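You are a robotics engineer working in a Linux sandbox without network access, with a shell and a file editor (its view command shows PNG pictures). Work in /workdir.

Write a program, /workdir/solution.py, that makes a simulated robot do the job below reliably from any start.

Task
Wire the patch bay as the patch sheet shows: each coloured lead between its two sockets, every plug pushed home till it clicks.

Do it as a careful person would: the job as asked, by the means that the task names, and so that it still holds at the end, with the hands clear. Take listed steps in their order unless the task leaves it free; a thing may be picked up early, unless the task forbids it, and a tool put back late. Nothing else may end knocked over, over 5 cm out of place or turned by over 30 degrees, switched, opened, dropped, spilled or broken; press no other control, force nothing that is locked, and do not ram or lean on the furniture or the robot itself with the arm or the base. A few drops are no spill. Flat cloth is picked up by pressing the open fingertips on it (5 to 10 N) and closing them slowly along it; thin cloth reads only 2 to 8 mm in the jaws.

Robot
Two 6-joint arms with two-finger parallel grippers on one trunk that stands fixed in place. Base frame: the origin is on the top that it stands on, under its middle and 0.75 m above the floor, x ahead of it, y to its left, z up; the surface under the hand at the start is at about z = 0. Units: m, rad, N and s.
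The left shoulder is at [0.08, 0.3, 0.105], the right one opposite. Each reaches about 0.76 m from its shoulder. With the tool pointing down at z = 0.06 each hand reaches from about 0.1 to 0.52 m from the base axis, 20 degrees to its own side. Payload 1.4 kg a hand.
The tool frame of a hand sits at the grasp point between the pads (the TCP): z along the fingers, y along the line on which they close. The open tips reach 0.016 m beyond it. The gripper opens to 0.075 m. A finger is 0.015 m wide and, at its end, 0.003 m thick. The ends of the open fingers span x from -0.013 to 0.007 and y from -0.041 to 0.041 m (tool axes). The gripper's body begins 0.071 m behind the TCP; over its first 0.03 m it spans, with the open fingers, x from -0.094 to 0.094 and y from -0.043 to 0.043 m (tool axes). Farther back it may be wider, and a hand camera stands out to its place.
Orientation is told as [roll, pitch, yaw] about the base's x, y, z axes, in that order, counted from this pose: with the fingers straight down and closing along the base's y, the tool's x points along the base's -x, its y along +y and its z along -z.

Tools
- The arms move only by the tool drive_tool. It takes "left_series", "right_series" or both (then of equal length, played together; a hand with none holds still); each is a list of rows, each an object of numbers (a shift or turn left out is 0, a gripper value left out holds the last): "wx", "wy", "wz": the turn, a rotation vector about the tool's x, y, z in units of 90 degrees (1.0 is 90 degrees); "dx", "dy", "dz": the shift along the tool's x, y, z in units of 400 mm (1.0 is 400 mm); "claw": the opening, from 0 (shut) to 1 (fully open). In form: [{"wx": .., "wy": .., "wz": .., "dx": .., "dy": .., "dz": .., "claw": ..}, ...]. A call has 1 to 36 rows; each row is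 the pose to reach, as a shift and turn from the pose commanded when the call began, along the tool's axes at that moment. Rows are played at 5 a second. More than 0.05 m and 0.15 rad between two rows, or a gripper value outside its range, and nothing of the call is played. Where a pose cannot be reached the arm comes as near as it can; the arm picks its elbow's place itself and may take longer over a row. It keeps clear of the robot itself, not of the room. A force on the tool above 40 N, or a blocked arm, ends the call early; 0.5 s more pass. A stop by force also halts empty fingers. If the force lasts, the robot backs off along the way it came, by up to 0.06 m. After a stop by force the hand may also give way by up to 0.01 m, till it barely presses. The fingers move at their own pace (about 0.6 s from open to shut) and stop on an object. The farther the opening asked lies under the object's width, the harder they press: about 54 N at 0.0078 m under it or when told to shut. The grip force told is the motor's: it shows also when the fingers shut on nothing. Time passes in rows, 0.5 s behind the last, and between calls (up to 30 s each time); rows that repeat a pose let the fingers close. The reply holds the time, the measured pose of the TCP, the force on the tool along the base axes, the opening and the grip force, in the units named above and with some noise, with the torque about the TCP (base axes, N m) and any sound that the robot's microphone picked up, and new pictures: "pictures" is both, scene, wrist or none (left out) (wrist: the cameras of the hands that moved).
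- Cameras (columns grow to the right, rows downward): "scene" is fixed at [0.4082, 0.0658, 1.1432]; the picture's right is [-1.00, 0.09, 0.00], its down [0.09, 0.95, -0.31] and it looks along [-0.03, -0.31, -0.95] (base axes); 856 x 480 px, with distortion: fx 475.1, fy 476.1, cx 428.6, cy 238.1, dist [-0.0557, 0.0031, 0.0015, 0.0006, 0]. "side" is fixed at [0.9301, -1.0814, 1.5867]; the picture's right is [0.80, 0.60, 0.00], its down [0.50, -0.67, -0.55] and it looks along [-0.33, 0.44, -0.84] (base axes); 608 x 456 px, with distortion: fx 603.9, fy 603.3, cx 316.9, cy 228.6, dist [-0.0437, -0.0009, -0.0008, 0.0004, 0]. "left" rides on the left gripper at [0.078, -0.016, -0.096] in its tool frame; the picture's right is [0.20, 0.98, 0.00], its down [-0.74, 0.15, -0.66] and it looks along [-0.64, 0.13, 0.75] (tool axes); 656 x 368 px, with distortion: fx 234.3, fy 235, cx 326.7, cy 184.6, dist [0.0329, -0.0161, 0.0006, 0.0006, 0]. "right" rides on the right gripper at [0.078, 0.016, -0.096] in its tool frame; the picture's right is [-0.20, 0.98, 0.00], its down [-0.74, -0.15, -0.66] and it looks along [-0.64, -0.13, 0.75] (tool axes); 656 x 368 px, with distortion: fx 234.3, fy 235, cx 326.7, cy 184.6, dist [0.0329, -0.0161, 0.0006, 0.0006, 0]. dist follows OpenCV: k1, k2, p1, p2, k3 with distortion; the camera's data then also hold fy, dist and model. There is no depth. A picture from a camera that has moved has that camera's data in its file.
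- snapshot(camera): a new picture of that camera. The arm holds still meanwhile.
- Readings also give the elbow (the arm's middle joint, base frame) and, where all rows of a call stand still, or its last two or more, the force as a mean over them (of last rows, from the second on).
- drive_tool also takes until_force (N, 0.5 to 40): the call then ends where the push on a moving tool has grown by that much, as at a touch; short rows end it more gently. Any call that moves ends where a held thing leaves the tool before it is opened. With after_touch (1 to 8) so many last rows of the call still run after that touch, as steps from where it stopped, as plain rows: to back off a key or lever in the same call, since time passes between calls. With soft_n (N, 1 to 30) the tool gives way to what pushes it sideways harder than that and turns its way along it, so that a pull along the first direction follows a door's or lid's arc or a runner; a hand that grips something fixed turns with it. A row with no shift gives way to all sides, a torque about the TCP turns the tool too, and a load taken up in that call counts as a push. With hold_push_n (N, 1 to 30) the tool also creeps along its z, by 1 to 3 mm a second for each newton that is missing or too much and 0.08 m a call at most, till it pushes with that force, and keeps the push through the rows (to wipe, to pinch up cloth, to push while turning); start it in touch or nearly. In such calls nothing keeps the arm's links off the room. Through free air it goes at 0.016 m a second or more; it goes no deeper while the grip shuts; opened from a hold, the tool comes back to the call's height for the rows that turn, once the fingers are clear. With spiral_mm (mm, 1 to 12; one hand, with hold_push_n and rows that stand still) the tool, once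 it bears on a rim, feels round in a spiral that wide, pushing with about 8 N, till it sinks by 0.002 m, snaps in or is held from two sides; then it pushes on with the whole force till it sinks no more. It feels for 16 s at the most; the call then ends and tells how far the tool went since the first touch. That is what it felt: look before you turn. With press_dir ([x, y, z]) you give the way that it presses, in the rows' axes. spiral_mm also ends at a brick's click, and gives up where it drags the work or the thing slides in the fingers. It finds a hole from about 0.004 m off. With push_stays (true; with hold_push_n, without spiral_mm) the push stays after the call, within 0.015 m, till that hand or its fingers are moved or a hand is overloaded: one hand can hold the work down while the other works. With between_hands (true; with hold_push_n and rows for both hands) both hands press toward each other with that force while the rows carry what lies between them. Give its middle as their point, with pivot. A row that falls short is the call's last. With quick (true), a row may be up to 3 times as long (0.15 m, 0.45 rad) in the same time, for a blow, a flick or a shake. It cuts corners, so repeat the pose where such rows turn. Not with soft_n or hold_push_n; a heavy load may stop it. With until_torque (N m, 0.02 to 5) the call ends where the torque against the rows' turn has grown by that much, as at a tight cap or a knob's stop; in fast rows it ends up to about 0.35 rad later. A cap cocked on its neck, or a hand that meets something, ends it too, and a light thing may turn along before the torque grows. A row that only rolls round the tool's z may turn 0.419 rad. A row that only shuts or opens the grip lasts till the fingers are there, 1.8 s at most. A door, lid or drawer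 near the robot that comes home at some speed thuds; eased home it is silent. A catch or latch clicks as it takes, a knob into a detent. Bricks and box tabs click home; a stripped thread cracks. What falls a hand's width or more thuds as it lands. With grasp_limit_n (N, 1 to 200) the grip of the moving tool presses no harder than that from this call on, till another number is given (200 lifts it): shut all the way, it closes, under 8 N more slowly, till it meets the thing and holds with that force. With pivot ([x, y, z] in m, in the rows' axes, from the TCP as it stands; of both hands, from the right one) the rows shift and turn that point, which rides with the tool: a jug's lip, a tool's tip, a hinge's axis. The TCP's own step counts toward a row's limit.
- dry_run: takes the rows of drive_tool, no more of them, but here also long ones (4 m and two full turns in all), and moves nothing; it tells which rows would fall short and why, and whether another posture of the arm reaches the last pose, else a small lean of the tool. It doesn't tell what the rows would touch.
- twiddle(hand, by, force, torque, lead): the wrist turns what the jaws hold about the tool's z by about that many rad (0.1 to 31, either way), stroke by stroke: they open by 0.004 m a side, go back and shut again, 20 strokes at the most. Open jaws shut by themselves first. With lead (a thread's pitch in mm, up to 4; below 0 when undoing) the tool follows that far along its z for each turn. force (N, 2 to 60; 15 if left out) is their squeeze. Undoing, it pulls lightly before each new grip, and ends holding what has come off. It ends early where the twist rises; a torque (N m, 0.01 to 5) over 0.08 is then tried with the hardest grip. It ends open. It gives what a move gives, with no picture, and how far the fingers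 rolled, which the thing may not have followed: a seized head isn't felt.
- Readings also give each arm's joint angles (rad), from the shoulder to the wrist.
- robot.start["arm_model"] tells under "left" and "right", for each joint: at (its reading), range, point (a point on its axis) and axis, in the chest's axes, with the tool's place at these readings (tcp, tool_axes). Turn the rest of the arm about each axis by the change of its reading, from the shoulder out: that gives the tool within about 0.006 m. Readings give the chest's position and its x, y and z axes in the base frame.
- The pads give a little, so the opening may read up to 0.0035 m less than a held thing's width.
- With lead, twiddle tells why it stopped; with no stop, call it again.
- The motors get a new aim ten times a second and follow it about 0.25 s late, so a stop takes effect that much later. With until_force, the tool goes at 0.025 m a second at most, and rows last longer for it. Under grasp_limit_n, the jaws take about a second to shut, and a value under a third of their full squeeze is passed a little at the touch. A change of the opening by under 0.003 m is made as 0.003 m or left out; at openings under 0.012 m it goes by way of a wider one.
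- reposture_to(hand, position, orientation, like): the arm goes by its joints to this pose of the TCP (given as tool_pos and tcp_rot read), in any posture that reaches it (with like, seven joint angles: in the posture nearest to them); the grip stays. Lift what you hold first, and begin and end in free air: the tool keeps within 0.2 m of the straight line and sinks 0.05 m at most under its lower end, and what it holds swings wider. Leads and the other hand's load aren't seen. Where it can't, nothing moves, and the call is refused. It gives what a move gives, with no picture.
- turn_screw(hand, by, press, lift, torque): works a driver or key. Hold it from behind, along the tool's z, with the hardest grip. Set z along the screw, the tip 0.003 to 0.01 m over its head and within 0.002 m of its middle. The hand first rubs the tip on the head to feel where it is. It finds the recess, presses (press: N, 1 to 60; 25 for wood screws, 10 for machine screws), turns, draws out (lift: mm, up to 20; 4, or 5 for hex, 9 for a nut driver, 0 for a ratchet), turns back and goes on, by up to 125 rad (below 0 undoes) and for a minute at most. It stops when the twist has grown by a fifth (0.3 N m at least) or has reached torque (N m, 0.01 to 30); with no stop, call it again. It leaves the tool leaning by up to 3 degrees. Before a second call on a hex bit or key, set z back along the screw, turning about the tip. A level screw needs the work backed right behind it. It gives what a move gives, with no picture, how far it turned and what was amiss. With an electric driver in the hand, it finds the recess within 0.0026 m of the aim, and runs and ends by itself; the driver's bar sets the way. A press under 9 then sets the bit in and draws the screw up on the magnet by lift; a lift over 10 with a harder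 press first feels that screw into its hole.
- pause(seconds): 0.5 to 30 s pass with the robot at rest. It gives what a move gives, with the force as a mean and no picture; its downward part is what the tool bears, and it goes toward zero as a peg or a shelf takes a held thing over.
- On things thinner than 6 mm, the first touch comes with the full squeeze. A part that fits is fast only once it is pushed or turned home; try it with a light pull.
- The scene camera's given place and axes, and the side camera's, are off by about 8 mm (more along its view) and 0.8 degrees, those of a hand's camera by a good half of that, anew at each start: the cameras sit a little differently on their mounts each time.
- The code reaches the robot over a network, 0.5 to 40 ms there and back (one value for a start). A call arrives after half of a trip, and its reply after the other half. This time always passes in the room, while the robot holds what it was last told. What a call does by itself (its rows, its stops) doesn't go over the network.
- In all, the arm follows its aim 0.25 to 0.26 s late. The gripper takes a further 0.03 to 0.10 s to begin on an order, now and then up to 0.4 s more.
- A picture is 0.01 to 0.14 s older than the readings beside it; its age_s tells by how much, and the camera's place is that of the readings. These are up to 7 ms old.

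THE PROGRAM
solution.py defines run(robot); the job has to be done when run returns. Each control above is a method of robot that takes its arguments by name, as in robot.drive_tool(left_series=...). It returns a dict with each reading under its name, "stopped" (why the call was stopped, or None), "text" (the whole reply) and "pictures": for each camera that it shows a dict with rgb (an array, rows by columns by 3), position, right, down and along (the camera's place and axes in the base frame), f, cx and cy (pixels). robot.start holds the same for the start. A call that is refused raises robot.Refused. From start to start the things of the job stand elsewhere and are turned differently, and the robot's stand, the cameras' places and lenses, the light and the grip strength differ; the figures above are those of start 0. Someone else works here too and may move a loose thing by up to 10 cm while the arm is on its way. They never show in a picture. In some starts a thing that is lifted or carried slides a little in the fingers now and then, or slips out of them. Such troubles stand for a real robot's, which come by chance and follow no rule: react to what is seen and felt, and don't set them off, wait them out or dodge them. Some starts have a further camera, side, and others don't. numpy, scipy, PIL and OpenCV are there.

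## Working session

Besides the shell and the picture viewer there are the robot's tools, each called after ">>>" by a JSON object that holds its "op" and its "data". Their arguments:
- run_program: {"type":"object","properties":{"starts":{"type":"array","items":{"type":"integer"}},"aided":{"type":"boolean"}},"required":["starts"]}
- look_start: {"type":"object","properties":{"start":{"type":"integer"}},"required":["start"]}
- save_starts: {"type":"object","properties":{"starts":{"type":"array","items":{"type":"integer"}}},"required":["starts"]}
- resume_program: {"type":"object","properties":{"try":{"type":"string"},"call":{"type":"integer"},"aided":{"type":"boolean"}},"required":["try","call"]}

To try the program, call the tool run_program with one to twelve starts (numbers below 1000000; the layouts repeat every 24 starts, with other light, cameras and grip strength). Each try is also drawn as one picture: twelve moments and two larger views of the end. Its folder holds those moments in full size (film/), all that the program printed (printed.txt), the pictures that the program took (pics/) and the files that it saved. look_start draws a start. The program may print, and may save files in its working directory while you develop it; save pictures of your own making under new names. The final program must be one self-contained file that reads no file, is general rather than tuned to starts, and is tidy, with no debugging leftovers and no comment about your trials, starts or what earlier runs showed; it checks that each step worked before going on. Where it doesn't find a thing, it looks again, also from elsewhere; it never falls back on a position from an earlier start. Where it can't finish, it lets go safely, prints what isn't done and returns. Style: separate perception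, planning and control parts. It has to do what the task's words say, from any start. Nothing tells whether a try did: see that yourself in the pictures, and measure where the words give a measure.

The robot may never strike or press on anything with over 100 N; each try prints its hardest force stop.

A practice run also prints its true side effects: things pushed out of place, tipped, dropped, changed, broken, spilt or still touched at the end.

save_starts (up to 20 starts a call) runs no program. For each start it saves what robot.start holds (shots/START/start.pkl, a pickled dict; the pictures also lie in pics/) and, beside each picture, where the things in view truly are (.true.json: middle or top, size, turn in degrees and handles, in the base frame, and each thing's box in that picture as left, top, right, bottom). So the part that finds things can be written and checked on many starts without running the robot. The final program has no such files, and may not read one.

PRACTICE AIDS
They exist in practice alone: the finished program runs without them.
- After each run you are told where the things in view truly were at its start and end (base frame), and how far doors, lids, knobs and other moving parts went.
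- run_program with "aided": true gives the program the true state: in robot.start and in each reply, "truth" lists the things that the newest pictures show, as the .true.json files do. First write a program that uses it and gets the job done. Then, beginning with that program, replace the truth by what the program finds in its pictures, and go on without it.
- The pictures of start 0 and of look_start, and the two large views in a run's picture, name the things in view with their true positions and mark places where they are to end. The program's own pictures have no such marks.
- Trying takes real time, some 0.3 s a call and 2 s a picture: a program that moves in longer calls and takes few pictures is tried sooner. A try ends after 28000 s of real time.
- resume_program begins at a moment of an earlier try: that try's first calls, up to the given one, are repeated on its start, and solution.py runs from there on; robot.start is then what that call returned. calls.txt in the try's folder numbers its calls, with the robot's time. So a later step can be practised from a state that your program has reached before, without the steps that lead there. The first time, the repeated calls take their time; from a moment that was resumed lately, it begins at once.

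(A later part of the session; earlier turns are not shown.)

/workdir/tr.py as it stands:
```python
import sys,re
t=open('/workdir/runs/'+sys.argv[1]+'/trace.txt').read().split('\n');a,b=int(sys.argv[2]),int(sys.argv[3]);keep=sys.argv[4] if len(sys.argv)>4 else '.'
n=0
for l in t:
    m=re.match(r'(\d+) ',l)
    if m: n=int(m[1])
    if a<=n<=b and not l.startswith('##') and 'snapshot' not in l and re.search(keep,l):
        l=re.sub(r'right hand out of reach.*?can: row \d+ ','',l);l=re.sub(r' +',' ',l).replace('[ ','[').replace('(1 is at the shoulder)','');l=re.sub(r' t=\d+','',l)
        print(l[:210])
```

>>> {"op": "run_program", "data": {"starts": [11,12,13,15,16,17,18,19,20,21,22,23], "aided": true}}

```text
start 11: the program ran to its end; ended at 610 s after 339 calls; force stops 0; side effects: none; picture: runs/036_start11/film.png
truly, at the start (base frame, m): purple patch lead middle [0.384, -0.579, 0.004]; purple jack plug middle [0.291, -0.619, 0.007], turned 100.0 degrees; purple jack plug middle [0.282, -0.572, 0.007], turned 100.0 degrees; yellow patch lead middle [0.371, -0.48, 0.004]; yellow jack plug middle [0.276, -0.518, 0.007], turned 98.0 degrees; yellow jack plug middle [0.269, -0.47, 0.007], turned 98.0 degrees; white patch lead middle [0.384, -0.075, 0.004]; white jack plug middle [0.282, -0.079, 0.007], turned 79.0 degrees; white jack plug middle [0.291, -0.032, 0.007], turned 79.0 degrees; blue patch lead middle [0.24, -0.056, 0.009]; blue jack plug middle [0.144, -0.031, 0.007], turned 64.0 degrees; blue jack plug middle [0.165, 0.012, 0.007], turned 64.0 degrees; orange patch lead middle [0.413, 0.056, 0.004]; orange jack plug middle [0.315, 0.028, 0.007], turned 93.0 degrees; orange jack plug middle [0.313, 0.076, 0.007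], turned 93.0 degrees; burnt valve middle [0.2, 0.48, 0.044], turned 90.0 degrees
truly, at the end (base frame, m): purple patch lead middle [0.384, -0.579, 0.004]; purple jack plug middle [0.291, -0.619, 0.007], turned 100.0 degrees; purple jack plug middle [0.282, -0.572, 0.007], turned 100.0 degrees; yellow patch lead middle [0.299, -0.357, 0.158]; yellow jack plug middle [0.27, -0.355, 0.066], turned 40.0 degrees; yellow jack plug middle [0.309, -0.354, 0.054], turned 22.0 degrees; white patch lead middle [0.362, -0.079, 0.004]; white jack plug middle [0.26, -0.081, 0.007], turned 81.0 degrees; white jack plug middle [0.268, -0.066, 0.007], turned 97.0 degrees; blue patch lead middle [0.293, -0.405, 0.157]; blue jack plug middle [0.271, -0.398, 0.066], turned 50.0 degrees; blue jack plug middle [0.309, -0.397, 0.054], turned 35.0 degrees; orange patch lead middle [0.302, -0.291, 0.156]; orange jack plug middle [0.271, -0.312, 0.065], turned 45.0 degrees; orange jack plug middle [0.309, -0.268, 0.054], turned 33.0 degrees; burnt valve middle [0.2, 0.48, 0.044], turned 90.0 degrees
b bl 110s ; b ye 186s ; b or 379s ; TROUBLE 339 the white lead could not be picked up
cpu 42

start 12: the program ran to its end; ended at 457 s after 291 calls; force stops 0; side effects: none; picture: runs/036_start12/film.png
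truly, at the start (base frame, m): purple patch lead middle [0.389, -0.561, 0.004]; purple jack plug middle [0.31, -0.624, 0.007], turned 115.0 degrees; purple jack plug middle [0.289, -0.581, 0.007], turned 115.0 degrees; yellow patch lead middle [0.324, -0.503, 0.004]; yellow jack plug middle [0.222, -0.513, 0.007], turned 82.0 degrees; yellow jack plug middle [0.229, -0.465, 0.007], turned 82.0 degrees; white patch lead middle [0.278, -0.114, 0.005]; white jack plug middle [0.179, -0.09, 0.007], turned 64.0 degrees; white jack plug middle [0.2, -0.047, 0.007], turned 63.0 degrees; blue patch lead middle [0.387, 0.049, 0.004]; blue jack plug middle [0.291, 0.015, 0.007], turned 95.0 degrees; blue jack plug middle [0.286, 0.062, 0.007], turned 96.0 degrees; orange patch lead middle [0.322, 0.191, 0.004]; orange jack plug middle [0.248, 0.12, 0.007], turned 121.0 degrees; orange jack plug middle [0.224, 0.161, 0.007], turned 121.0 degrees; thumb nut middle [0.248, 0.604, 0.134], turned 90.0 degrees
truly, at the end (base frame, m): purple patch lead middle [0.299, -0.202, 0.157]; purple jack plug middle [0.271, -0.226, 0.066], turned 44.0 degrees; purple jack plug middle [0.309, -0.183, 0.054], turned 49.0 degrees; yellow patch lead middle [0.299, -0.357, 0.157]; yellow jack plug middle [0.27, -0.355, 0.066], turned 44.0 degrees; yellow jack plug middle [0.309, -0.355, 0.054], turned 26.0 degrees; white patch lead middle [0.299, -0.246, 0.158]; white jack plug middle [0.271, -0.269, 0.065], turned 48.0 degrees; white jack plug middle [0.309, -0.226, 0.054], turned 47.0 degrees; blue patch lead middle [0.301, -0.402, 0.157]; blue jack plug middle [0.271, -0.398, 0.066], turned 44.0 degrees; blue jack plug middle [0.309, -0.397, 0.054], turned 25.0 degrees; orange patch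 lead middle [0.299, -0.288, 0.158]; orange jack plug middle [0.271, -0.312, 0.066], turned 46.0 degrees; orange jack plug middle [0.309, -0.269, 0.054], turned 53.0 degrees; burnt valve middle [0.2, 0.48, 0.044], turned 90.0 degrees
b bl 119s ; b ye 203s ; b or 292s ; b wh 383s ; b pu 457s ; home [6, 7, 9, 10, 11]
cpu 27

start 13: the program ran to its end; ended at 500 s after 315 calls; force stops 0; side effects: none; picture: runs/036_start13/film.png
truly, at the start (base frame, m): purple patch lead middle [0.441, -0.583, 0.003]; purple jack plug middle [0.349, -0.626, 0.007], turned 102.0 degrees; purple jack plug middle [0.339, -0.58, 0.007], turned 102.0 degrees; yellow patch lead middle [0.441, -0.509, 0.004]; yellow jack plug middle [0.342, -0.532, 0.007], turned 90.0 degrees; yellow jack plug middle [0.342, -0.484, 0.007], turned 90.0 degrees; white patch lead middle [0.336, -0.089, 0.004]; white jack plug middle [0.234, -0.087, 0.007], turned 75.0 degrees; white jack plug middle [0.246, -0.041, 0.007], turned 75.0 degrees; blue patch lead middle [0.458, -0.006, 0.002]; blue jack plug middle [0.357, -0.009, 0.007], turned 78.0 degrees; blue jack plug middle [0.367, 0.038, 0.007], turned 78.0 degrees; orange patch lead middle [0.419, 0.208, 0.004]; orange jack plug middle [0.345, 0.138, 0.007], turned 120.0 degrees; orange jack plug middle [0.321, 0.18, 0.007], turned 120.0 degrees; patch sheet middle [0.08, -0.577, 0.107], turned 99.0 degrees
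truly, at the end (base frame, m): purple patch lead middle [0.298, -0.201, 0.158]; purple jack plug middle [0.271, -0.226, 0.066], turned 49.0 degrees; purple jack plug middle [0.309, -0.183, 0.054], turned 54.0 degrees; yellow patch lead middle [0.3, -0.359, 0.157]; yellow jack plug middle [0.27, -0.355, 0.066], turned 48.0 degrees; yellow jack plug middle [0.309, -0.354, 0.054], turned 36.0 degrees; white patch lead middle [0.302, -0.248, 0.157]; white jack plug middle [0.271, -0.269, 0.066], turned 46.0 degrees; white jack plug middle [0.309, -0.226, 0.054], turned 39.0 degrees; blue patch lead middle [0.302, -0.402, 0.157]; blue jack plug middle [0.27, -0.398, 0.066], turned 42.0 degrees; blue jack plug middle [0.309, -0.398, 0.054], turned 12.0 degrees; orange patch lead middle [0.3, -0.29, 0.157]; orange jack plug middle [0.271, -0.312, 0.066], turned 47.0 degrees; orange jack plug middle [0.309, -0.269, 0.054], turned 36.0 degrees; thumb nut middle [0.248, 0.604, 0.134], turned 90.0 degrees
b bl 115s ; b ye 202s ; b or 330s ; b wh 408s ; b pu 499s ; home [6, 7, 9, 10, 11]
cpu 30

start 15: the program ran to its end; ended at 496 s after 305 calls; force stops 0; side effects: none; picture: runs/036_start15/film.png
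truly, at the start (base frame, m): purple patch lead middle [0.344, -0.578, 0.004]; purple jack plug middle [0.253, -0.623, 0.007], turned 103.0 degrees; purple jack plug middle [0.242, -0.577, 0.007], turned 103.0 degrees; yellow patch lead middle [0.402, -0.459, 0.004]; yellow jack plug middle [0.321, -0.52, 0.007], turned 114.0 degrees; yellow jack plug middle [0.302, -0.476, 0.007], turned 114.0 degrees; white patch lead middle [0.256, -0.131, 0.005]; white jack plug middle [0.152, -0.132, 0.007], turned 67.0 degrees; white jack plug middle [0.171, -0.088, 0.007], turned 67.0 degrees; blue patch lead middle [0.403, 0.038, 0.004]; blue jack plug middle [0.312, -0.007, 0.007], turned 102.0 degrees; blue jack plug middle [0.301, 0.04, 0.007], turned 102.0 degrees; orange patch lead middle [0.279, 0.079, 0.004]; orange jack plug middle [0.176, 0.084, 0.007], turned 70.0 degrees; orange jack plug middle [0.193, 0.129, 0.007], turned 70.0 degrees; burnt valve middle [0.2, 0.48, 0.044], turned 90.0 degrees
truly, at the end (base frame, m): purple patch lead middle [0.304, -0.207, 0.156]; purple jack plug middle [0.271, -0.226, 0.065], turned 50.0 degrees; purple jack plug middle [0.309, -0.183, 0.054], turned 35.0 degrees; yellow patch lead middle [0.3, -0.356, 0.157]; yellow jack plug middle [0.27, -0.355, 0.066], turned 44.0 degrees; yellow jack plug middle [0.309, -0.354, 0.054], turned 28.0 degrees; white patch lead middle [0.322, -0.247, 0.144]; white jack plug middle [0.271, -0.269, 0.065], turned 43.0 degrees; white jack plug middle [0.309, -0.226, 0.054], turned 35.0 degrees; blue patch lead middle [0.308, -0.404, 0.154]; blue jack plug middle [0.271, -0.398, 0.066], turned 40.0 degrees; blue jack plug middle [0.309, -0.397, 0.054], turned 27.0 degrees; orange patch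 lead middle [0.306, -0.287, 0.155]; orange jack plug middle [0.271, -0.312, 0.065], turned 45.0 degrees; orange jack plug middle [0.309, -0.269, 0.054], turned 50.0 degrees; burnt valve middle [0.2, 0.48, 0.044], turned 90.0 degrees
b bl 116s ; b ye 196s ; b or 304s ; b wh 406s ; b pu 495s ; home [6, 7, 9, 10, 11]
cpu 30

start 16: the program ran to its end; ended at 216 s after 153 calls; force stops 0; side effects: pb yellow lead b is still touched; picture: runs/036_start16/film.png
truly, at the start (base frame, m): purple patch lead middle [0.373, -0.605, 0.004]; purple jack plug middle [0.273, -0.625, 0.007], turned 88.0 degrees; purple jack plug middle [0.275, -0.577, 0.007], turned 88.0 degrees; yellow patch lead middle [0.379, -0.496, 0.004]; yellow jack plug middle [0.283, -0.529, 0.007], turned 96.0 degrees; yellow jack plug middle [0.278, -0.481, 0.007], turned 96.0 degrees; white patch lead middle [0.246, -0.063, 0.004]; white jack plug middle [0.16, -0.118, 0.007], turned 109.0 degrees; white jack plug middle [0.145, -0.073, 0.007], turned 109.0 degrees; blue patch lead middle [0.343, 0.044, 0.006]; blue jack plug middle [0.246, 0.015, 0.007], turned 93.0 degrees; blue jack plug middle [0.243, 0.064, 0.007], turned 90.0 degrees; orange patch lead middle [0.278, 0.096, 0.004]; orange jack plug middle [0.179, 0.123, 0.007], turned 62.0 degrees; orange jack plug middle [0.203, 0.165, 0.007], turned 61.0 degrees; burnt valve middle [0.2, 0.48, 0.044], turned 90.0 degrees
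truly, at the end (base frame, m): purple patch lead middle [0.373, -0.605, 0.004]; purple jack plug middle [0.273, -0.625, 0.007], turned 88.0 degrees; purple jack plug middle [0.275, -0.577, 0.007], turned 88.0 degrees; yellow patch lead middle [0.279, -0.36, 0.178]; yellow jack plug middle [0.27, -0.355, 0.066], turned 37.0 degrees; yellow jack plug middle [0.305, -0.352, 0.095], turned -15.0 degrees; white patch lead middle [0.246, -0.063, 0.004]; white jack plug middle [0.16, -0.118, 0.007], turned 109.0 degrees; white jack plug middle [0.145, -0.073, 0.007], turned 109.0 degrees; blue patch lead middle [0.3, -0.401, 0.157]; blue jack plug middle [0.271, -0.398, 0.065], turned 48.0 degrees; blue jack plug middle [0.309, -0.397, 0.054], turned 22.0 degrees; orange patch lead middle [0.278, 0.096, 0.004]; orange jack plug middle [0.18, 0.123, 0.007], turned 62.0 degrees; orange jack plug middle [0.203, 0.165, 0.007], turned 61.0 degrees; burnt valve middle [0.2, 0.48, 0.044], turned 90.0 degrees
b bl 110s ; TROUBLE 153 the yellow plug would not go into its socket
cpu 18

start 17: the program ran to its end; ended at 304 s after 189 calls; force stops 0; side effects: none; picture: runs/036_start17/film.png
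truly, at the start (base frame, m): purple patch lead middle [0.407, -0.618, 0.004]; purple jack plug middle [0.307, -0.633, 0.007], turned 85.0 degrees; purple jack plug middle [0.311, -0.585, 0.007], turned 85.0 degrees; yellow patch lead middle [0.441, -0.481, 0.003]; yellow jack plug middle [0.354, -0.533, 0.007], turned 107.0 degrees; yellow jack plug middle [0.34, -0.487, 0.007], turned 107.0 degrees; white patch lead middle [0.307, -0.069, 0.004]; white jack plug middle [0.211, -0.105, 0.007], turned 98.0 degrees; white jack plug middle [0.205, -0.058, 0.007], turned 98.0 degrees; blue patch lead middle [0.292, 0.015, 0.004]; blue jack plug middle [0.196, -0.019, 0.007], turned 95.0 degrees; blue jack plug middle [0.192, 0.029, 0.007], turned 95.0 degrees; orange patch lead middle [0.285, 0.137, 0.004]; orange jack plug middle [0.186, 0.113, 0.007], turned 90.0 degrees; orange jack plug middle [0.185, 0.161, 0.007], turned 90.0 degrees; patch sheet middle [0.094, -0.56, 0.107], turned 86.0 degrees
truly, at the end (base frame, m): purple patch lead middle [0.407, -0.618, 0.004]; purple jack plug middle [0.307, -0.633, 0.007], turned 85.0 degrees; purple jack plug middle [0.311, -0.585, 0.007], turned 85.0 degrees; yellow patch lead middle [0.3, -0.358, 0.157]; yellow jack plug middle [0.27, -0.355, 0.066], turned 41.0 degrees; yellow jack plug middle [0.309, -0.354, 0.054], turned 35.0 degrees; white patch lead middle [0.307, -0.069, 0.004]; white jack plug middle [0.211, -0.105, 0.007], turned 98.0 degrees; white jack plug middle [0.205, -0.058, 0.007], turned 98.0 degrees; blue patch lead middle [0.303, -0.402, 0.157]; blue jack plug middle [0.271, -0.398, 0.066], turned 39.0 degrees; blue jack plug middle [0.309, -0.397, 0.055], turned 19.0 degrees; orange patch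 lead middle [0.3, -0.289, 0.158]; orange jack plug middle [0.271, -0.312, 0.066], turned 44.0 degrees; orange jack plug middle [0.309, -0.269, 0.054], turned 44.0 degrees; patch sheet middle [0.094, -0.56, 0.107], turned 86.0 degrees
b bl 101s ; b ye 198s ; b or 276s ; 180 find_lead row 11 (row 11: joint 4 at its end; short by 0.007 m and 0.017 rad) ; 182 find_lead row 2 (row 2: the arm can't take that pose from this posture; short by ; TROUBLE 189 the white lead lies out of reach
cpu 19

start 18: the program ran to its end; ended at 438 s after 282 calls; force stops 0; side effects: none; picture: runs/036_start18/film.png
truly, at the start (base frame, m): purple patch lead middle [0.451, -0.66, 0.002]; purple jack plug middle [0.358, -0.619, 0.007], turned 53.0 degrees; purple jack plug middle [0.386, -0.581, 0.007], turned 53.0 degrees; yellow patch lead middle [0.394, -0.541, 0.004]; yellow jack plug middle [0.291, -0.542, 0.007], turned 74.0 degrees; yellow jack plug middle [0.304, -0.496, 0.007], turned 74.0 degrees; white patch lead middle [0.248, -0.048, 0.004]; white jack plug middle [0.167, -0.099, 0.007], turned 119.0 degrees; white jack plug middle [0.144, -0.057, 0.007], turned 119.0 degrees; blue patch lead middle [0.36, 0.058, 0.004]; blue jack plug middle [0.285, -0.011, 0.007], turned 118.0 degrees; blue jack plug middle [0.262, 0.031, 0.007], turned 118.0 degrees; orange patch lead middle [0.424, 0.169, 0.004]; orange jack plug middle [0.326, 0.141, 0.007], turned 92.0 degrees; orange jack plug middle [0.324, 0.189, 0.007], turned 92.0 degrees; burnt valve middle [0.2, 0.48, 0.044], turned 90.0 degrees
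truly, at the end (base frame, m): purple patch lead middle [0.303, -0.207, 0.157]; purple jack plug middle [0.271, -0.226, 0.066], turned 42.0 degrees; purple jack plug middle [0.309, -0.183, 0.054], turned 36.0 degrees; yellow patch lead middle [0.306, -0.357, 0.156]; yellow jack plug middle [0.271, -0.355, 0.066], turned 43.0 degrees; yellow jack plug middle [0.309, -0.354, 0.054], turned 32.0 degrees; white patch lead middle [0.296, -0.268, 0.153]; white jack plug middle [0.271, -0.269, 0.066], turned 50.0 degrees; white jack plug middle [0.309, -0.226, 0.054], turned 49.0 degrees; blue patch lead middle [0.301, -0.401, 0.157]; blue jack plug middle [0.271, -0.398, 0.066], turned 45.0 degrees; blue jack plug middle [0.309, -0.397, 0.054], turned 33.0 degrees; orange patch lead middle [0.299, -0.288, 0.157]; orange jack plug middle [0.271, -0.312, 0.065], turned 49.0 degrees; orange jack plug middle [0.309, -0.269, 0.054], turned 52.0 degrees; burnt valve middle [0.2, 0.48, 0.044], turned 90.0 degrees
b bl 97s ; b ye 178s ; b or 260s ; b wh 346s ; b pu 437s ; home [6, 7, 9, 10, 11]
cpu 25

start 19: the program ran to its end; ended at 80 s after 37 calls; force stops 0; side effects: pb blue lead b is still touched; picture: runs/036_start19/film.png
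truly, at the start (base frame, m): purple patch lead middle [0.33, -0.591, 0.004]; purple jack plug middle [0.233, -0.615, 0.007], turned 93.0 degrees; purple jack plug middle [0.23, -0.567, 0.007], turned 93.0 degrees; yellow patch lead middle [0.413, -0.507, 0.004]; yellow jack plug middle [0.323, -0.554, 0.007], turned 104.0 degrees; yellow jack plug middle [0.311, -0.507, 0.007], turned 104.0 degrees; white patch lead middle [0.266, -0.058, 0.006]; white jack plug middle [0.198, -0.138, 0.007], turned 128.0 degrees; white jack plug middle [0.174, -0.099, 0.007], turned 128.0 degrees; blue patch lead middle [0.241, -0.01, 0.006]; blue jack plug middle [0.142, -0.014, 0.007], turned 79.0 degrees; blue jack plug middle [0.143, 0.021, 0.007], turned 84.0 degrees; orange patch lead middle [0.434, 0.179, 0.004]; orange jack plug middle [0.335, 0.153, 0.007], turned 91.0 degrees; orange jack plug middle [0.334, 0.201, 0.007], turned 91.0 degrees; burnt valve middle [0.2, 0.48, 0.044], turned 90.0 degrees
truly, at the end (base frame, m): purple patch lead middle [0.33, -0.591, 0.004]; purple jack plug middle [0.233, -0.615, 0.007], turned 93.0 degrees; purple jack plug middle [0.23, -0.567, 0.007], turned 93.0 degrees; yellow patch lead middle [0.413, -0.507, 0.004]; yellow jack plug middle [0.323, -0.554, 0.007], turned 104.0 degrees; yellow jack plug middle [0.311, -0.507, 0.007], turned 104.0 degrees; white patch lead middle [0.189, 0.028, 0.008]; white jack plug middle [0.2, -0.07, 0.007], turned 15.0 degrees; white jack plug middle [0.172, -0.065, 0.009], turned -20.0 degrees; blue patch lead middle [0.261, -0.457, 0.382]; blue jack plug middle [0.247, -0.451, 0.245], turned 82.0 degrees; blue jack plug middle [0.27, -0.397, 0.367], turned 42.0 degrees; orange patch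 lead middle [0.434, 0.179, 0.004]; orange jack plug middle [0.335, 0.153, 0.007], turned 91.0 degrees; orange jack plug middle [0.334, 0.201, 0.007], turned 91.0 degrees; burnt valve middle [0.2, 0.48, 0.044], turned 90.0 degrees
TROUBLE 37 the blue lead would not stand on the bay
cpu 7

start 20: the program ran to its end; ended at 433 s after 278 calls; force stops 0; side effects: none; picture: runs/036_start20/film.png
truly, at the start (base frame, m): purple patch lead middle [0.329, -0.637, 0.004]; purple jack plug middle [0.227, -0.626, 0.007], turned 70.0 degrees; purple jack plug middle [0.244, -0.581, 0.007], turned 70.0 degrees; yellow patch lead middle [0.404, -0.515, 0.004]; yellow jack plug middle [0.302, -0.523, 0.007], turned 81.0 degrees; yellow jack plug middle [0.31, -0.475, 0.007], turned 81.0 degrees; white patch lead middle [0.25, -0.058, 0.004]; white jack plug middle [0.161, -0.108, 0.007], turned 106.0 degrees; white jack plug middle [0.148, -0.062, 0.007], turned 106.0 degrees; blue patch lead middle [0.377, -0.021, 0.004]; blue jack plug middle [0.278, 0.004, 0.007], turned 62.0 degrees; blue jack plug middle [0.301, 0.046, 0.007], turned 62.0 degrees; orange patch lead middle [0.262, 0.164, 0.004]; orange jack plug middle [0.165, 0.133, 0.007], turned 94.0 degrees; orange jack plug middle [0.162, 0.181, 0.007], turned 94.0 degrees; burnt valve middle [0.2, 0.48, 0.044], turned 90.0 degrees
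truly, at the end (base frame, m): purple patch lead middle [0.299, -0.202, 0.158]; purple jack plug middle [0.271, -0.226, 0.066], turned 50.0 degrees; purple jack plug middle [0.309, -0.183, 0.054], turned 54.0 degrees; yellow patch lead middle [0.3, -0.359, 0.157]; yellow jack plug middle [0.271, -0.355, 0.066], turned 47.0 degrees; yellow jack plug middle [0.309, -0.354, 0.054], turned 35.0 degrees; white patch lead middle [0.298, -0.246, 0.157]; white jack plug middle [0.271, -0.269, 0.065], turned 49.0 degrees; white jack plug middle [0.309, -0.226, 0.054], turned 47.0 degrees; blue patch lead middle [0.302, -0.403, 0.157]; blue jack plug middle [0.271, -0.398, 0.066], turned 41.0 degrees; blue jack plug middle [0.309, -0.397, 0.054], turned 29.0 degrees; orange patch lead middle [0.299, -0.29, 0.157]; orange jack plug middle [0.271, -0.312, 0.065], turned 49.0 degrees; orange jack plug middle [0.309, -0.269, 0.054], turned 46.0 degrees; burnt valve middle [0.2, 0.48, 0.044], turned 90.0 degrees
b bl 92s ; b ye 176s ; b or 264s ; b wh 343s ; b pu 432s ; home [6, 7, 9, 10, 11]
cpu 26

start 21: the program ran to its end; ended at 451 s after 290 calls; force stops 0; side effects: none; picture: runs/036_start21/film.png
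truly, at the start (base frame, m): purple patch lead middle [0.387, -0.593, 0.004]; purple jack plug middle [0.29, -0.624, 0.007], turned 94.0 degrees; purple jack plug middle [0.287, -0.576, 0.007], turned 95.0 degrees; yellow patch lead middle [0.317, -0.522, 0.004]; yellow jack plug middle [0.216, -0.508, 0.007], turned 69.0 degrees; yellow jack plug middle [0.233, -0.463, 0.007], turned 69.0 degrees; white patch lead middle [0.276, -0.091, 0.004]; white jack plug middle [0.174, -0.099, 0.007], turned 81.0 degrees; white jack plug middle [0.181, -0.052, 0.007], turned 81.0 degrees; blue patch lead middle [0.39, 0.046, 0.004]; blue jack plug middle [0.29, 0.024, 0.007], turned 89.0 degrees; blue jack plug middle [0.291, 0.072, 0.007], turned 89.0 degrees; orange patch lead middle [0.339, 0.129, 0.004]; orange jack plug middle [0.24, 0.153, 0.007], turned 63.0 degrees; orange jack plug middle [0.262, 0.196, 0.007], turned 63.0 degrees; burnt valve middle [0.2, 0.48, 0.044], turned 90.0 degrees
truly, at the end (base frame, m): purple patch lead middle [0.301, -0.204, 0.157]; purple jack plug middle [0.271, -0.226, 0.066], turned 47.0 degrees; purple jack plug middle [0.309, -0.183, 0.054], turned 44.0 degrees; yellow patch lead middle [0.3, -0.358, 0.157]; yellow jack plug middle [0.27, -0.355, 0.066], turned 45.0 degrees; yellow jack plug middle [0.309, -0.354, 0.054], turned 21.0 degrees; white patch lead middle [0.301, -0.247, 0.158]; white jack plug middle [0.271, -0.269, 0.066], turned 42.0 degrees; white jack plug middle [0.309, -0.226, 0.054], turned 41.0 degrees; blue patch lead middle [0.302, -0.402, 0.157]; blue jack plug middle [0.271, -0.398, 0.066], turned 38.0 degrees; blue jack plug middle [0.309, -0.397, 0.054], turned 23.0 degrees; orange patch lead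 middle [0.299, -0.288, 0.158]; orange jack plug middle [0.271, -0.312, 0.066], turned 43.0 degrees; orange jack plug middle [0.309, -0.269, 0.054], turned 50.0 degrees; burnt valve middle [0.2, 0.48, 0.044], turned 90.0 degrees
b bl 103s ; b ye 179s ; b or 260s ; 171 find_lead row 18 (row 18: joint 4 at its end; short by 0.017 m and 0.017 rad) ; b wh 362s ; b pu 450s ; home [6, 7, 9, 10, 11]
cpu 27

start 22: the program ran to its end; ended at 437 s after 285 calls; force stops 0; side effects: none; picture: runs/036_start22/film.png
truly, at the start (base frame, m): purple patch lead middle [0.398, -0.573, 0.004]; purple jack plug middle [0.312, -0.628, 0.007], turned 109.0 degrees; purple jack plug middle [0.296, -0.583, 0.007], turned 109.0 degrees; yellow patch lead middle [0.451, -0.466, 0.003]; yellow jack plug middle [0.369, -0.526, 0.007], turned 113.0 degrees; yellow jack plug middle [0.351, -0.482, 0.007], turned 113.0 degrees; white patch lead middle [0.266, -0.122, 0.004]; white jack plug middle [0.176, -0.172, 0.007], turned 101.0 degrees; white jack plug middle [0.166, -0.125, 0.007], turned 101.0 degrees; blue patch lead middle [0.258, 0.056, 0.004]; blue jack plug middle [0.181, 0.003, 0.007], turned 123.0 degrees; blue jack plug middle [0.155, 0.044, 0.007], turned 123.0 degrees; orange patch lead middle [0.387, 0.116, 0.004]; orange jack plug middle [0.289, 0.088, 0.007], turned 93.0 degrees; orange jack plug middle [0.287, 0.136, 0.007], turned 93.0 degrees; burnt valve middle [0.2, 0.48, 0.044], turned 90.0 degrees
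truly, at the end (base frame, m): purple patch lead middle [0.299, -0.202, 0.157]; purple jack plug middle [0.271, -0.226, 0.065], turned 44.0 degrees; purple jack plug middle [0.309, -0.183, 0.054], turned 49.0 degrees; yellow patch lead middle [0.3, -0.358, 0.157]; yellow jack plug middle [0.27, -0.355, 0.065], turned 45.0 degrees; yellow jack plug middle [0.309, -0.354, 0.054], turned 26.0 degrees; white patch lead middle [0.307, -0.243, 0.155]; white jack plug middle [0.271, -0.269, 0.065], turned 49.0 degrees; white jack plug middle [0.309, -0.226, 0.054], turned 34.0 degrees; blue patch lead middle [0.278, -0.425, 0.148]; blue jack plug middle [0.271, -0.398, 0.066], turned 46.0 degrees; blue jack plug middle [0.309, -0.398, 0.054], turned 35.0 degrees; orange patch lead middle [0.299, -0.289, 0.158]; orange jack plug middle [0.271, -0.312, 0.066], turned 44.0 degrees; orange jack plug middle [0.309, -0.269, 0.054], turned 43.0 degrees; burnt valve middle [0.2, 0.48, 0.044], turned 90.0 degrees
b bl 111s ; b ye 192s ; b or 275s ; b wh 364s ; b pu 436s ; home [6, 7, 9, 10, 11]
cpu 27

start 23: the program ran to its end; ended at 597 s after 360 calls; force stops 0; side effects: pb purple lead a is still touched; pb purple lead is still touched; picture: runs/036_start23/film.png
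truly, at the start (base frame, m): purple patch lead middle [0.399, -0.621, 0.008]; purple jack plug middle [0.311, -0.651, 0.009], turned -61.0 degrees; purple jack plug middle [0.301, -0.621, 0.007], turned -100.0 degrees; yellow patch lead middle [0.357, -0.523, 0.004]; yellow jack plug middle [0.256, -0.532, 0.007], turned 83.0 degrees; yellow jack plug middle [0.262, -0.486, 0.007], turned 82.0 degrees; white patch lead middle [0.261, -0.093, 0.004]; white jack plug middle [0.165, -0.128, 0.007], turned 97.0 degrees; white jack plug middle [0.159, -0.081, 0.007], turned 97.0 degrees; blue patch lead middle [0.278, -0.011, 0.004]; blue jack plug middle [0.176, -0.022, 0.007], turned 82.0 degrees; blue jack plug middle [0.183, 0.025, 0.007], turned 82.0 degrees; orange patch lead middle [0.426, 0.225, 0.004]; orange jack plug middle [0.352, 0.155, 0.007], turned 120.0 degrees; orange jack plug middle [0.328, 0.197, 0.007], turned 120.0 degrees; valve holder middle [0.2, 0.48, 0.012], turned 90.0 degrees
truly, at the end (base frame, m): purple patch lead middle [0.29, -0.262, 0.439]; purple jack plug middle [0.289, -0.227, 0.364], turned -118.0 degrees; purple jack plug middle [0.315, -0.235, 0.37], turned -112.0 degrees; yellow patch lead middle [0.3, -0.357, 0.158]; yellow jack plug middle [0.27, -0.355, 0.066], turned 40.0 degrees; yellow jack plug middle [0.309, -0.355, 0.054], turned 21.0 degrees; white patch lead middle [0.302, -0.249, 0.157]; white jack plug middle [0.271, -0.269, 0.065], turned 43.0 degrees; white jack plug middle [0.309, -0.226, 0.054], turned 36.0 degrees; blue patch lead middle [0.302, -0.403, 0.157]; blue jack plug middle [0.271, -0.398, 0.066], turned 42.0 degrees; blue jack plug middle [0.309, -0.397, 0.054], turned 24.0 degrees; orange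 patch lead middle [0.301, -0.292, 0.157]; orange jack plug middle [0.271, -0.312, 0.065], turned 40.0 degrees; orange jack plug middle [0.309, -0.269, 0.054], turned 34.0 degrees; burnt valve middle [0.2, 0.48, 0.044], turned 90.0 degrees
b bl 130s ; b ye 208s ; b or 304s ; b wh 387s ; TROUBLE 360 the purple lead would not stand on the bay
cpu 38
```

```bash
cd /workdir; python3 tr.py 036_start16 95 153 | cut -c1-190
```

```text
95 bring.take_upright p=[334 -344 87] -46/38/2 e=[-3 -1 -1] w=31.7 
96 bring.take_upright p=[335 -343 87] -46/38/2 e=[-2 -0 -0] w=12.7 
 < take_upright P([7.9 0.0 13.9] [0.9 0. 0.44] 0.00)
97 bring.draw_out p=[334 -342 100] -45/38/2 e=[-2 1 -3] w=12.7 
98 bring.finish p=[309 -357 108] -61/63/-1 e=[-1 1 -2] w=12.7 
99 seat.align p=[309 -357 104] -63/63/0 e=[-1 1 1] w=12.7 
 held th=63 [8.8 -0.4 13.7] 0.98 tip [306.8 -353.2 53.9] lean 0.2 err [-0.1 -1.3 0.4] tip [-1.1 -4.5 0.3] 5deg n 1 fix [-0.2 -0.3 1.0] T:[270 -355 66]/1 [307 -352 92]/5
100 seat.align p=[312 -357 97] -62/63/0 e=[0 2 -1] w=12.7 
 held th=63 [8.7 -0.3 13.9] 0.97 tip [310.0 -354.7 46.8] lean 0.7 err [-0.0 -3.2 -0.7] tip [0.9 -0.4 -0.8] 4deg n 2 fix [0.3 -0.4 0.7] T:[270 -355 66]/1 [310 -351 86]/5
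101 seat.align p=[309 -358 98] -62/63/0 e=[-1 2 -2] w=12.7 
 held th=63 [8.7 -0.1 13.9] 0.97 tip [307.3 -356.0 48.2] lean 1.0 err [0.4 -3.4 -0.3] tip [1.2 -0.8 -0.4] 4deg n 2 fix [0.4 -0.5 0.7] T:[270 -355 66]/1 [307 -352 87]/5
102 seat.align p=[309 -358 99] -62/63/0 e=[-2 0 -2] w=12.7 
 held th=63 [8.6 -0.1 14.0] 0.97 tip [307.2 -356.0 48.5] lean 0.9 err [0.4 -3.5 -1.0] tip [1.1 -0.8 -1.1] 4deg n 2 fix [0.4 -0.5 0.5] T:[270 -355 66]/1 [307 -352 88]/5
103 seat.align p=[310 -357 99] -62/63/0 e=[-2 1 -2] w=12.7 
 held th=63 [8.6 -0.1 14.0] 0.98 tip [307.5 -354.8 49.3] lean 0.8 err [-0.1 -2.4 -0.2] tip [0.4 0.4 -0.3] 4deg n 2 fix [-0.2 -1.0 0.7] T:[270 -355 66]/1 [308 -352 88]/5
 < align (P([8.6 -0.1 14.0] [0.89 -0.01 0.45] 0.98), 0.0043)
104 seat.push_in p=[310 -356 95] -61/63/-1 e=[1 -0 6] w=12.7 
105 seat.push_in p=[310 -356 94] -61/63/-0 e=[1 -1 9] w=12.7 
 < push_in -0.0006
106 finish.seat p=[310 -357 104] -62/63/-0 e=[-2 0 -3] w=12.7 
107 seat.align p=[312 -358 104] -62/63/0 e=[0 2 0] w=12.7 
 held th=67 [9.3 -0.3 13.3] 1.00 tip [308.6 -351.5 54.0] lean 4.2 err [-0.5 -2.2 -0.6] tip [-2.2 -2.7 -0.6] 3deg n 1 fix [0.4 -0.1 1.2] T:[270 -355 66]/1 [310 -352 93]/5
108 seat.align p=[310 -361 98] -61/66/-1 e=[-1 1 -0] w=12.7 
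 held th=68 [9.4 -0.2 13.1] 0.99 tip [307.5 -357.5 48.3] lean 1.3 err [0.0 -2.3 -0.2] tip [-0.8 -2.8 -0.2] 1deg n 2 fix [-0.1 -1.2 1.0] T:[270 -355 66]/1 [308 -356 87]/2
109 seat.align p=[311 -359 96] -60/66/-3 e=[-1 2 -3] w=12.7 
 held th=68 [9.1 -0.3 13.3] 0.98 tip [307.8 -355.0 46.0] lean 1.3 err [-0.6 -0.6 -0.5] tip [-1.5 -1.3 -0.5] 2deg n 1 fix [-0.5 -0.3 1.1] T:[270 -355 66]/1 [309 -355 85]/2
110 seat.align p=[312 -360 98] -59/66/-3 e=[-2 2 -4] w=12.7 
 held th=68 [9.1 -0.1 13.0] 0.99 tip [309.0 -356.5 48.2] lean 1.6 err [0.0 -1.8 -0.3] tip [-1.3 -2.8 -0.3] 2deg n 2 fix [0.4 -0.3 0.8] T:[270 -355 66]/1 [310 -355 87]/2
 < align (P([9.1 -0.1 13.0] [0.93 0. 0.38] 0.99), 0.0032)
111 seat.push_in p=[313 -360 94] -59/66/-3 e=[1 1 5] w=12.7 
112 seat.push_in p=[313 -360 94] -59/66/-2 e=[2 0 7] w=12.7 
 < push_in 0.0002
113 finish.seat p=[313 -361 106] -60/67/-2 e=[-1 1 -1] w=12.7 
114 seat.align p=[310 -357 105] -63/67/1 e=[1 0 2] w=12.7 
 held th=68 [9.4 -0.3 12.9] 0.99 tip [308.1 -352.5 55.5] lean 1.1 err [-0.3 -1.1 -0.0] tip [-0.1 -1.1 -0.0] 0deg n 1 fix [-0.5 -0.4 1.2] T:[270 -355 66]/1 [308 -352 94]/1
115 seat.align p=[308 -356 97] -62/67/-0 e=[-1 1 -0] w=12.7 
 held th=68 [9.0 -0.3 13.2] 0.99 tip [305.7 -353.5 47.1] lean 0.4 err [-0.4 -1.8 -0.4] tip [-0.4 -2.2 -0.4] 1deg n 2 fix [-0.3 -1.0 0.9] T:[270 -355 66]/1 [306 -352 86]/1
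116 seat.align p=[308 -356 97] -61/67/-1 e=[-2 1 -2] w=12.7 
 held th=68 [9.1 -0.3 13.2] 0.98 tip [305.9 -353.6 47.0] lean 0.3 err [-0.2 -1.8 -0.5] tip [-0.3 -2.2 -0.5] 1deg n 2 fix [-0.1 -1.2 0.8] T:[270 -355 66]/1 [306 -352 86]/1
117 seat.align p=[309 -355 99] -62/67/-0 e=[-2 1 -2] w=12.7 
 held th=67 [9.0 -0.4 13.2] 0.97 tip [307.3 -352.7 49.4] lean 0.2 err [0.2 -1.8 -0.1] tip [0.2 -2.3 -0.1] 1deg n 2 fix [0.1 -1.0 0.8] T:[270 -355 66]/1 [307 -351 88]/1
 < align (P([9.0 -0.4 13.2] [0.92 0.01 0.38] 0.97), 0.0044)
118 seat.push_in p=[310 -354 96] -62/67/0 e=[1 1 8] w=12.7 
119 seat.push_in p=[310 -355 96] -61/67/-0 e=[2 -0 10] w=12.7 
 < push_in -0.0020
120 finish.seat p=[310 -356 103] -61/67/-1 e=[-1 1 -3] w=12.7 
121 seat.align p=[311 -357 104] -62/67/0 e=[-0 1 -0] w=12.7 
 held th=68 [9.3 -0.2 13.2] 0.99 tip [310.1 -353.6 53.5] lean 0.5 err [-0.2 -2.6 -0.0] tip [-0.1 -3.2 -0.0] 1deg n 2 fix [0.5 -0.4 1.1] T:[270 -355 66]/1 [310 -351 92]/1
 < align (P([9.3 -0.2 13.2] [0.92 0.01 0.38] 0.99), 0.0085)
122 seat.push_in p=[310 -356 95] -61/66/-1 e=[1 0 4] w=12.7 
123 seat.push_in p=[311 -356 95] -60/66/-1 e=[3 -0 11] w=12.7 
 < push_in -0.0006
124 finish.seat p=[311 -356 105] -61/67/-0 e=[-1 1 -4] w=12.7 
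125 seat.align p=[309 -358 102] -62/67/0 e=[1 1 -2] w=12.7 
 held th=68 [9.1 -0.3 12.8] 0.99 tip [307.4 -355.2 52.4] lean 0.5 err [0.4 -1.5 -0.1] tip [0.2 -1.8 -0.1] 1deg n 2 fix [0.3 -1.4 0.8] T:[270 -355 66]/1 [307 -354 91]/1
126 seat.align p=[308 -359 99] -62/67/-0 e=[1 1 -2] w=12.7 
 held th=68 [9.1 -0.2 12.9] 0.99 tip [306.5 -356.0 49.1] lean 0.5 err [-0.3 -2.3 -0.4] tip [-0.7 -2.7 -0.4] 1deg n 2 fix [0.5 -0.9 0.8] T:[270 -355 66]/1 [307 -354 88]/1
 < align (P([9.1 -0.2 12.9] [0.93 0. 0.38] 0.99), 0.0041)
127 seat.push_in p=[311 -356 95] -62/66/0 e=[6 2 7] w=12.7 
128 seat.push_in p=[311 -357 94] -63/66/1 e=[6 1 10] w=12.7 
 < push_in -0.0005
129 finish.seat p=[307 -360 103] -62/67/-0 e=[-1 -0 -2] w=12.7 
130 seat.align p=[313 -361 104] -62/67/0 e=[1 1 1] w=12.7 
 held th=68 [9.3 -0.0 12.9] 1.00 tip [310.9 -356.6 54.6] lean 1.0 err [0.0 -1.3 0.1] tip [-0.2 -1.3 0.1] 0deg n 1 fix [0.3 -0.1 1.2] T:[270 -355 66]/1 [311 -356 93]/1
131 seat.align p=[313 -362 100] -62/67/0 e=[1 1 1] w=12.7 
 held th=68 [9.3 -0.1 12.9] 1.00 tip [311.1 -358.6 49.5] lean 1.0 err [0.3 -2.2 -0.0] tip [-0.0 -2.2 -0.0] 1deg n 2 fix [0.7 -0.6 1.0] T:[270 -355 66]/1 [311 -357 88]/1
132 seat.align p=[312 -362 99] -63/67/1 e=[1 2 1] w=12.7 
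 held th=68 [9.3 -0.2 13.0] 0.99 tip [310.0 -358.4 49.2] lean 1.1 err [-0.0 -1.2 -0.3] tip [-0.1 -1.1 -0.3] 0deg n 2 fix [-0.2 -0.9 1.1] T:[270 -355 66]/1 [310 -358 88]/1
 < align (P([9.3 -0.2 13.0] [0.93 0. 0.37] 0.99), 0.0042)
133 seat.push_in p=[312 -362 97] -61/67/-0 e=[4 0 12] w=12.7 
134 seat.push_in p=[312 -361 97] -61/67/-0 e=[5 0 13] w=12.7 
 < push_in -0.0025
135 finish.seat p=[310 -362 101] -61/67/-1 e=[-1 1 -1] w=12.7 
136 seat.align p=[307 -354 103] -62/67/-0 e=[-1 0 -1] w=12.7 
 held th=69 [9.2 -0.2 13.1] 0.97 tip [303.8 -350.0 53.5] lean 1.0 err [-1.0 0.3 -0.0] tip [-1.4 0.3 -0.0] 1deg n 3 fix [-1.3 0.3 1.3] T:[270 -355 66]/1 [305 -351 92]/1
137 seat.align p=[311 -354 100] -63/68/1 e=[0 2 0] w=12.7 
 held th=68 [9.2 -0.2 13.1] 0.97 tip [309.7 -350.7 50.1] lean 0.7 err [-0.6 -2.1 -0.4] tip [-0.5 -2.4 -0.4] 0deg n 2 fix [0.3 -0.2 1.1] T:[270 -355 66]/1 [310 -349 89]/1
138 seat.align p=[309 -355 98] -62/68/-0 e=[1 1 -0] w=12.7 
 held th=68 [9.0 -0.4 13.3] 0.96 tip [307.8 -352.7 48.0] lean 0.3 err [0.6 -2.8 -0.5] tip [0.6 -3.4 -0.5] 1deg n 2 fix [0.5 -0.5 0.8] T:[270 -355 66]/1 [307 -350 87]/1
139 seat.align p=[307 -355 98] -62/68/0 e=[0 0 -1] w=12.7 
 held th=68 [9.1 -0.6 13.1] 0.97 tip [304.5 -352.8 48.0] lean 0.3 err [0.4 -1.8 -0.5] tip [0.4 -2.4 -0.5] 1deg n 2 fix [0.1 -1.0 0.9] T:[270 -355 66]/1 [304 -351 87]/1
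140 seat.align p=[307 -354 100] -62/67/-0 e=[-1 -0 -1] w=12.7 
 held th=68 [9.0 -0.6 13.1] 0.97 tip [305.0 -351.9 49.6] lean 0.4 err [-0.3 -2.0 0.1] tip [-0.2 -2.6 0.1] 1deg n 2 fix [-0.2 -0.8 0.9] T:[270 -355 66]/1 [305 -350 88]/1
 < align (P([9.0 -0.6 13.1] [0.92 0.01 0.38] 0.97), 0.0046)
141 seat.push_in p=[308 -353 98] -62/67/-0 e=[2 -1 10] w=12.7 
142 seat.push_in p=[309 -354 98] -61/67/-1 e=[3 -2 11] w=12.7 
 < push_in -0.0037
143 finish.seat p=[308 -354 104] -60/68/-2 e=[-1 0 -2] w=12.7 
144 seat.align p=[315 -358 105] -62/68/0 e=[1 1 1] w=12.7 
 held th=69 [9.4 -0.4 12.9] 0.98 tip [312.6 -353.6 54.9] lean 1.1 err [-0.3 -1.4 -0.6] tip [-0.6 -1.3 -0.6] 1deg n 1 fix [0.5 0.0 1.1] T:[270 -355 66]/1 [313 -353 94]/1
145 seat.align p=[313 -360 99] -61/68/-0 e=[-0 1 1] w=12.7 
 held th=69 [9.4 -0.2 12.9] 0.98 tip [310.6 -356.2 49.3] lean 1.1 err [-0.2 -1.9 -0.2] tip [-0.6 -1.8 -0.2] 1deg n 1 fix [0.2 -0.1 1.2] T:[270 -355 66]/1 [311 -355 88]/1
146 seat.align p=[314 -361 98] -62/68/-0 e=[-1 1 1] w=12.7 
 held th=68 [9.2 -0.2 12.9] 0.96 tip [311.1 -356.8 48.1] lean 0.7 err [-0.6 -1.2 -0.4] tip [-1.1 -1.4 -0.4] 1deg n 1 fix [0.1 -0.1 1.0] T:[270 -355 66]/1 [312 -356 87]/1
 < align (P([9.2 -0.2 12.9] [0.93 0. 0.37] 0.96), 0.0031)
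147 seat.push_in p=[315 -360 97] -61/67/-1 e=[3 -0 13] w=12.7 
148 seat.push_in p=[315 -360 97] -61/67/-1 e=[4 -1 12] w=12.7 
 < push_in -0.0027
149 finish.seat p=[313 -361 101] -61/67/-1 e=[-1 1 -1] w=12.7 
150 seat.align p=[307 -356 103] -62/68/0 e=[-0 1 -1] w=12.7 
 held th=68 [9.5 -0.1 13.1] 0.97 tip [304.7 -353.3 52.5] lean 0.3 err [-0.3 -1.5 -0.0] tip [-0.4 -2.0 -0.0] 1deg n 2 fix [-0.2 -1.0 1.2] T:[270 -355 66]/1 [305 -352 91]/1
 < align (P([9.5 -0.1 13.1] [0.93 0. 0.37] 0.97), 0.0075)
151 seat.push_in p=[306 -356 98] -62/68/-1 e=[2 -0 7] w=12.7 
152 seat.push_in p=[307 -355 98] -61/67/-1 e=[3 -0 10] w=12.7 
 < push_in -0.0036
153 finish.seat p=[306 -358 107] -61/68/-1 e=[-1 -0 -2] w=12.7 
```

```bash
cd /workdir; python3 tr.py 036_start16 60 95 'stand|land|held|back|upright' | cut -c1-230
```

```text
 held th=59 [11.0 0.2 20.2] 1.03 tip [319.8 -543.8 26.7] lean 3.2 err [-1.3 0.1 -0.8] tip [-1.9 -0.7 -0.8] 2deg n 0 fix [0.0 0.0 0.0] T:[323 -543 66]/2 [324 -492 21]/59
80 bring.land p=[279 -343 387] -44/62/5 e=[-1 1 -2] w=12.7 
81 bring.land p=[275 -340 137] -43/58/-0 e=[-1 1 2] w=12.7 
82 bring.land p=[270 -355 114] -44/59/-0 e=[-1 0 1] w=12.7 
 held th=58 [10.6 -0.3 20.7] 0.99 tip [270.3 -355.8 59.5] lean 1.0 err [0.2 -1.1 0.0] tip [-0.2 -1.3 0.0] 1deg n 2 fix [0.5 -0.3 0.9] T:[270 -354 98]/1 [326 -323 83]/11
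 standing_plugs yellow [326 -324 83]/6 1.19 err [-0.2 -1.3 -0.2] tip [-0.8 -6.6 -0.7] 8deg; T:[270 -354 98]/1 [326 -323 83]/11
 < find_standing P([325.8 -324.3 82.8] [-0.1 0.04 -0.99] 1.19)
 < land (P([10.6 -0.3 20.7] [0.85 -0.01 0.53] 0.99), P([325.8 -324.3 82.8] [-0.1 0.04 -0.99] 1.19))
 held th=58 [10.4 -0.4 20.8] 0.99 tip [269.3 -354.6 56.4] lean 0.8 err [-0.4 -1.2 -0.1] tip [-1.2 -1.1 -0.1] 1deg n 3 fix [0.4 0.7 1.1] T:[270 -353 95]/1 [326 -323 83]/11
 held th=58 [10.4 -0.5 20.6] 0.98 tip [271.2 -355.2 48.3] lean 0.7 err [-0.9 -0.8 -0.2] tip [-1.3 -0.7 -0.2] 1deg n 4 fix [0.5 0.7 0.8] T:[272 -354 87]/1 [326 -324 83]/12
 held th=58 [10.5 -0.4 20.7] 0.98 tip [270.7 -355.4 48.1] lean 0.5 err [-0.4 -1.0 -0.4] tip [-0.8 -0.9 -0.4] 1deg n 4 fix [0.5 -0.2 1.6] T:[271 -354 87]/1 [326 -324 83]/12
92 bring.back_off p=[249 -334 88] -44/58/-0 e=[-1 -0 -0] w=24.7 
93 bring.take_upright p=[304 -303 101] -42/47/-3 e=[-3 2 -1] w=31.7 
 standing_plugs yellow [332 -338 78]/27 1.11 err [1.3 -3.5 -1.1] tip [-5.6 -9.2 -2.1] 13deg; T:[271 -355 66]/0 [331 -334 79]/30
 < find_standing P([332.3 -337.5 77.9] [-0.29 0.34 -0.89] 1.11)
94 bring.take_upright p=[313 -322 95] -46/38/3 e=[-3 0 -0] w=31.7 
 standing_plugs yellow [331 -336 78]/26 1.11 err [0.3 -2.2 -1.3] tip [-6.4 -8.3 -2.6] 14deg; T:[271 -355 66]/0 [331 -334 79]/30
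 < find_standing P([331.3 -336.2 77.7] [-0.29 0.33 -0.9 ] 1.11)
95 bring.take_upright p=[334 -344 87] -46/38/2 e=[-3 -1 -1] w=31.7 
```

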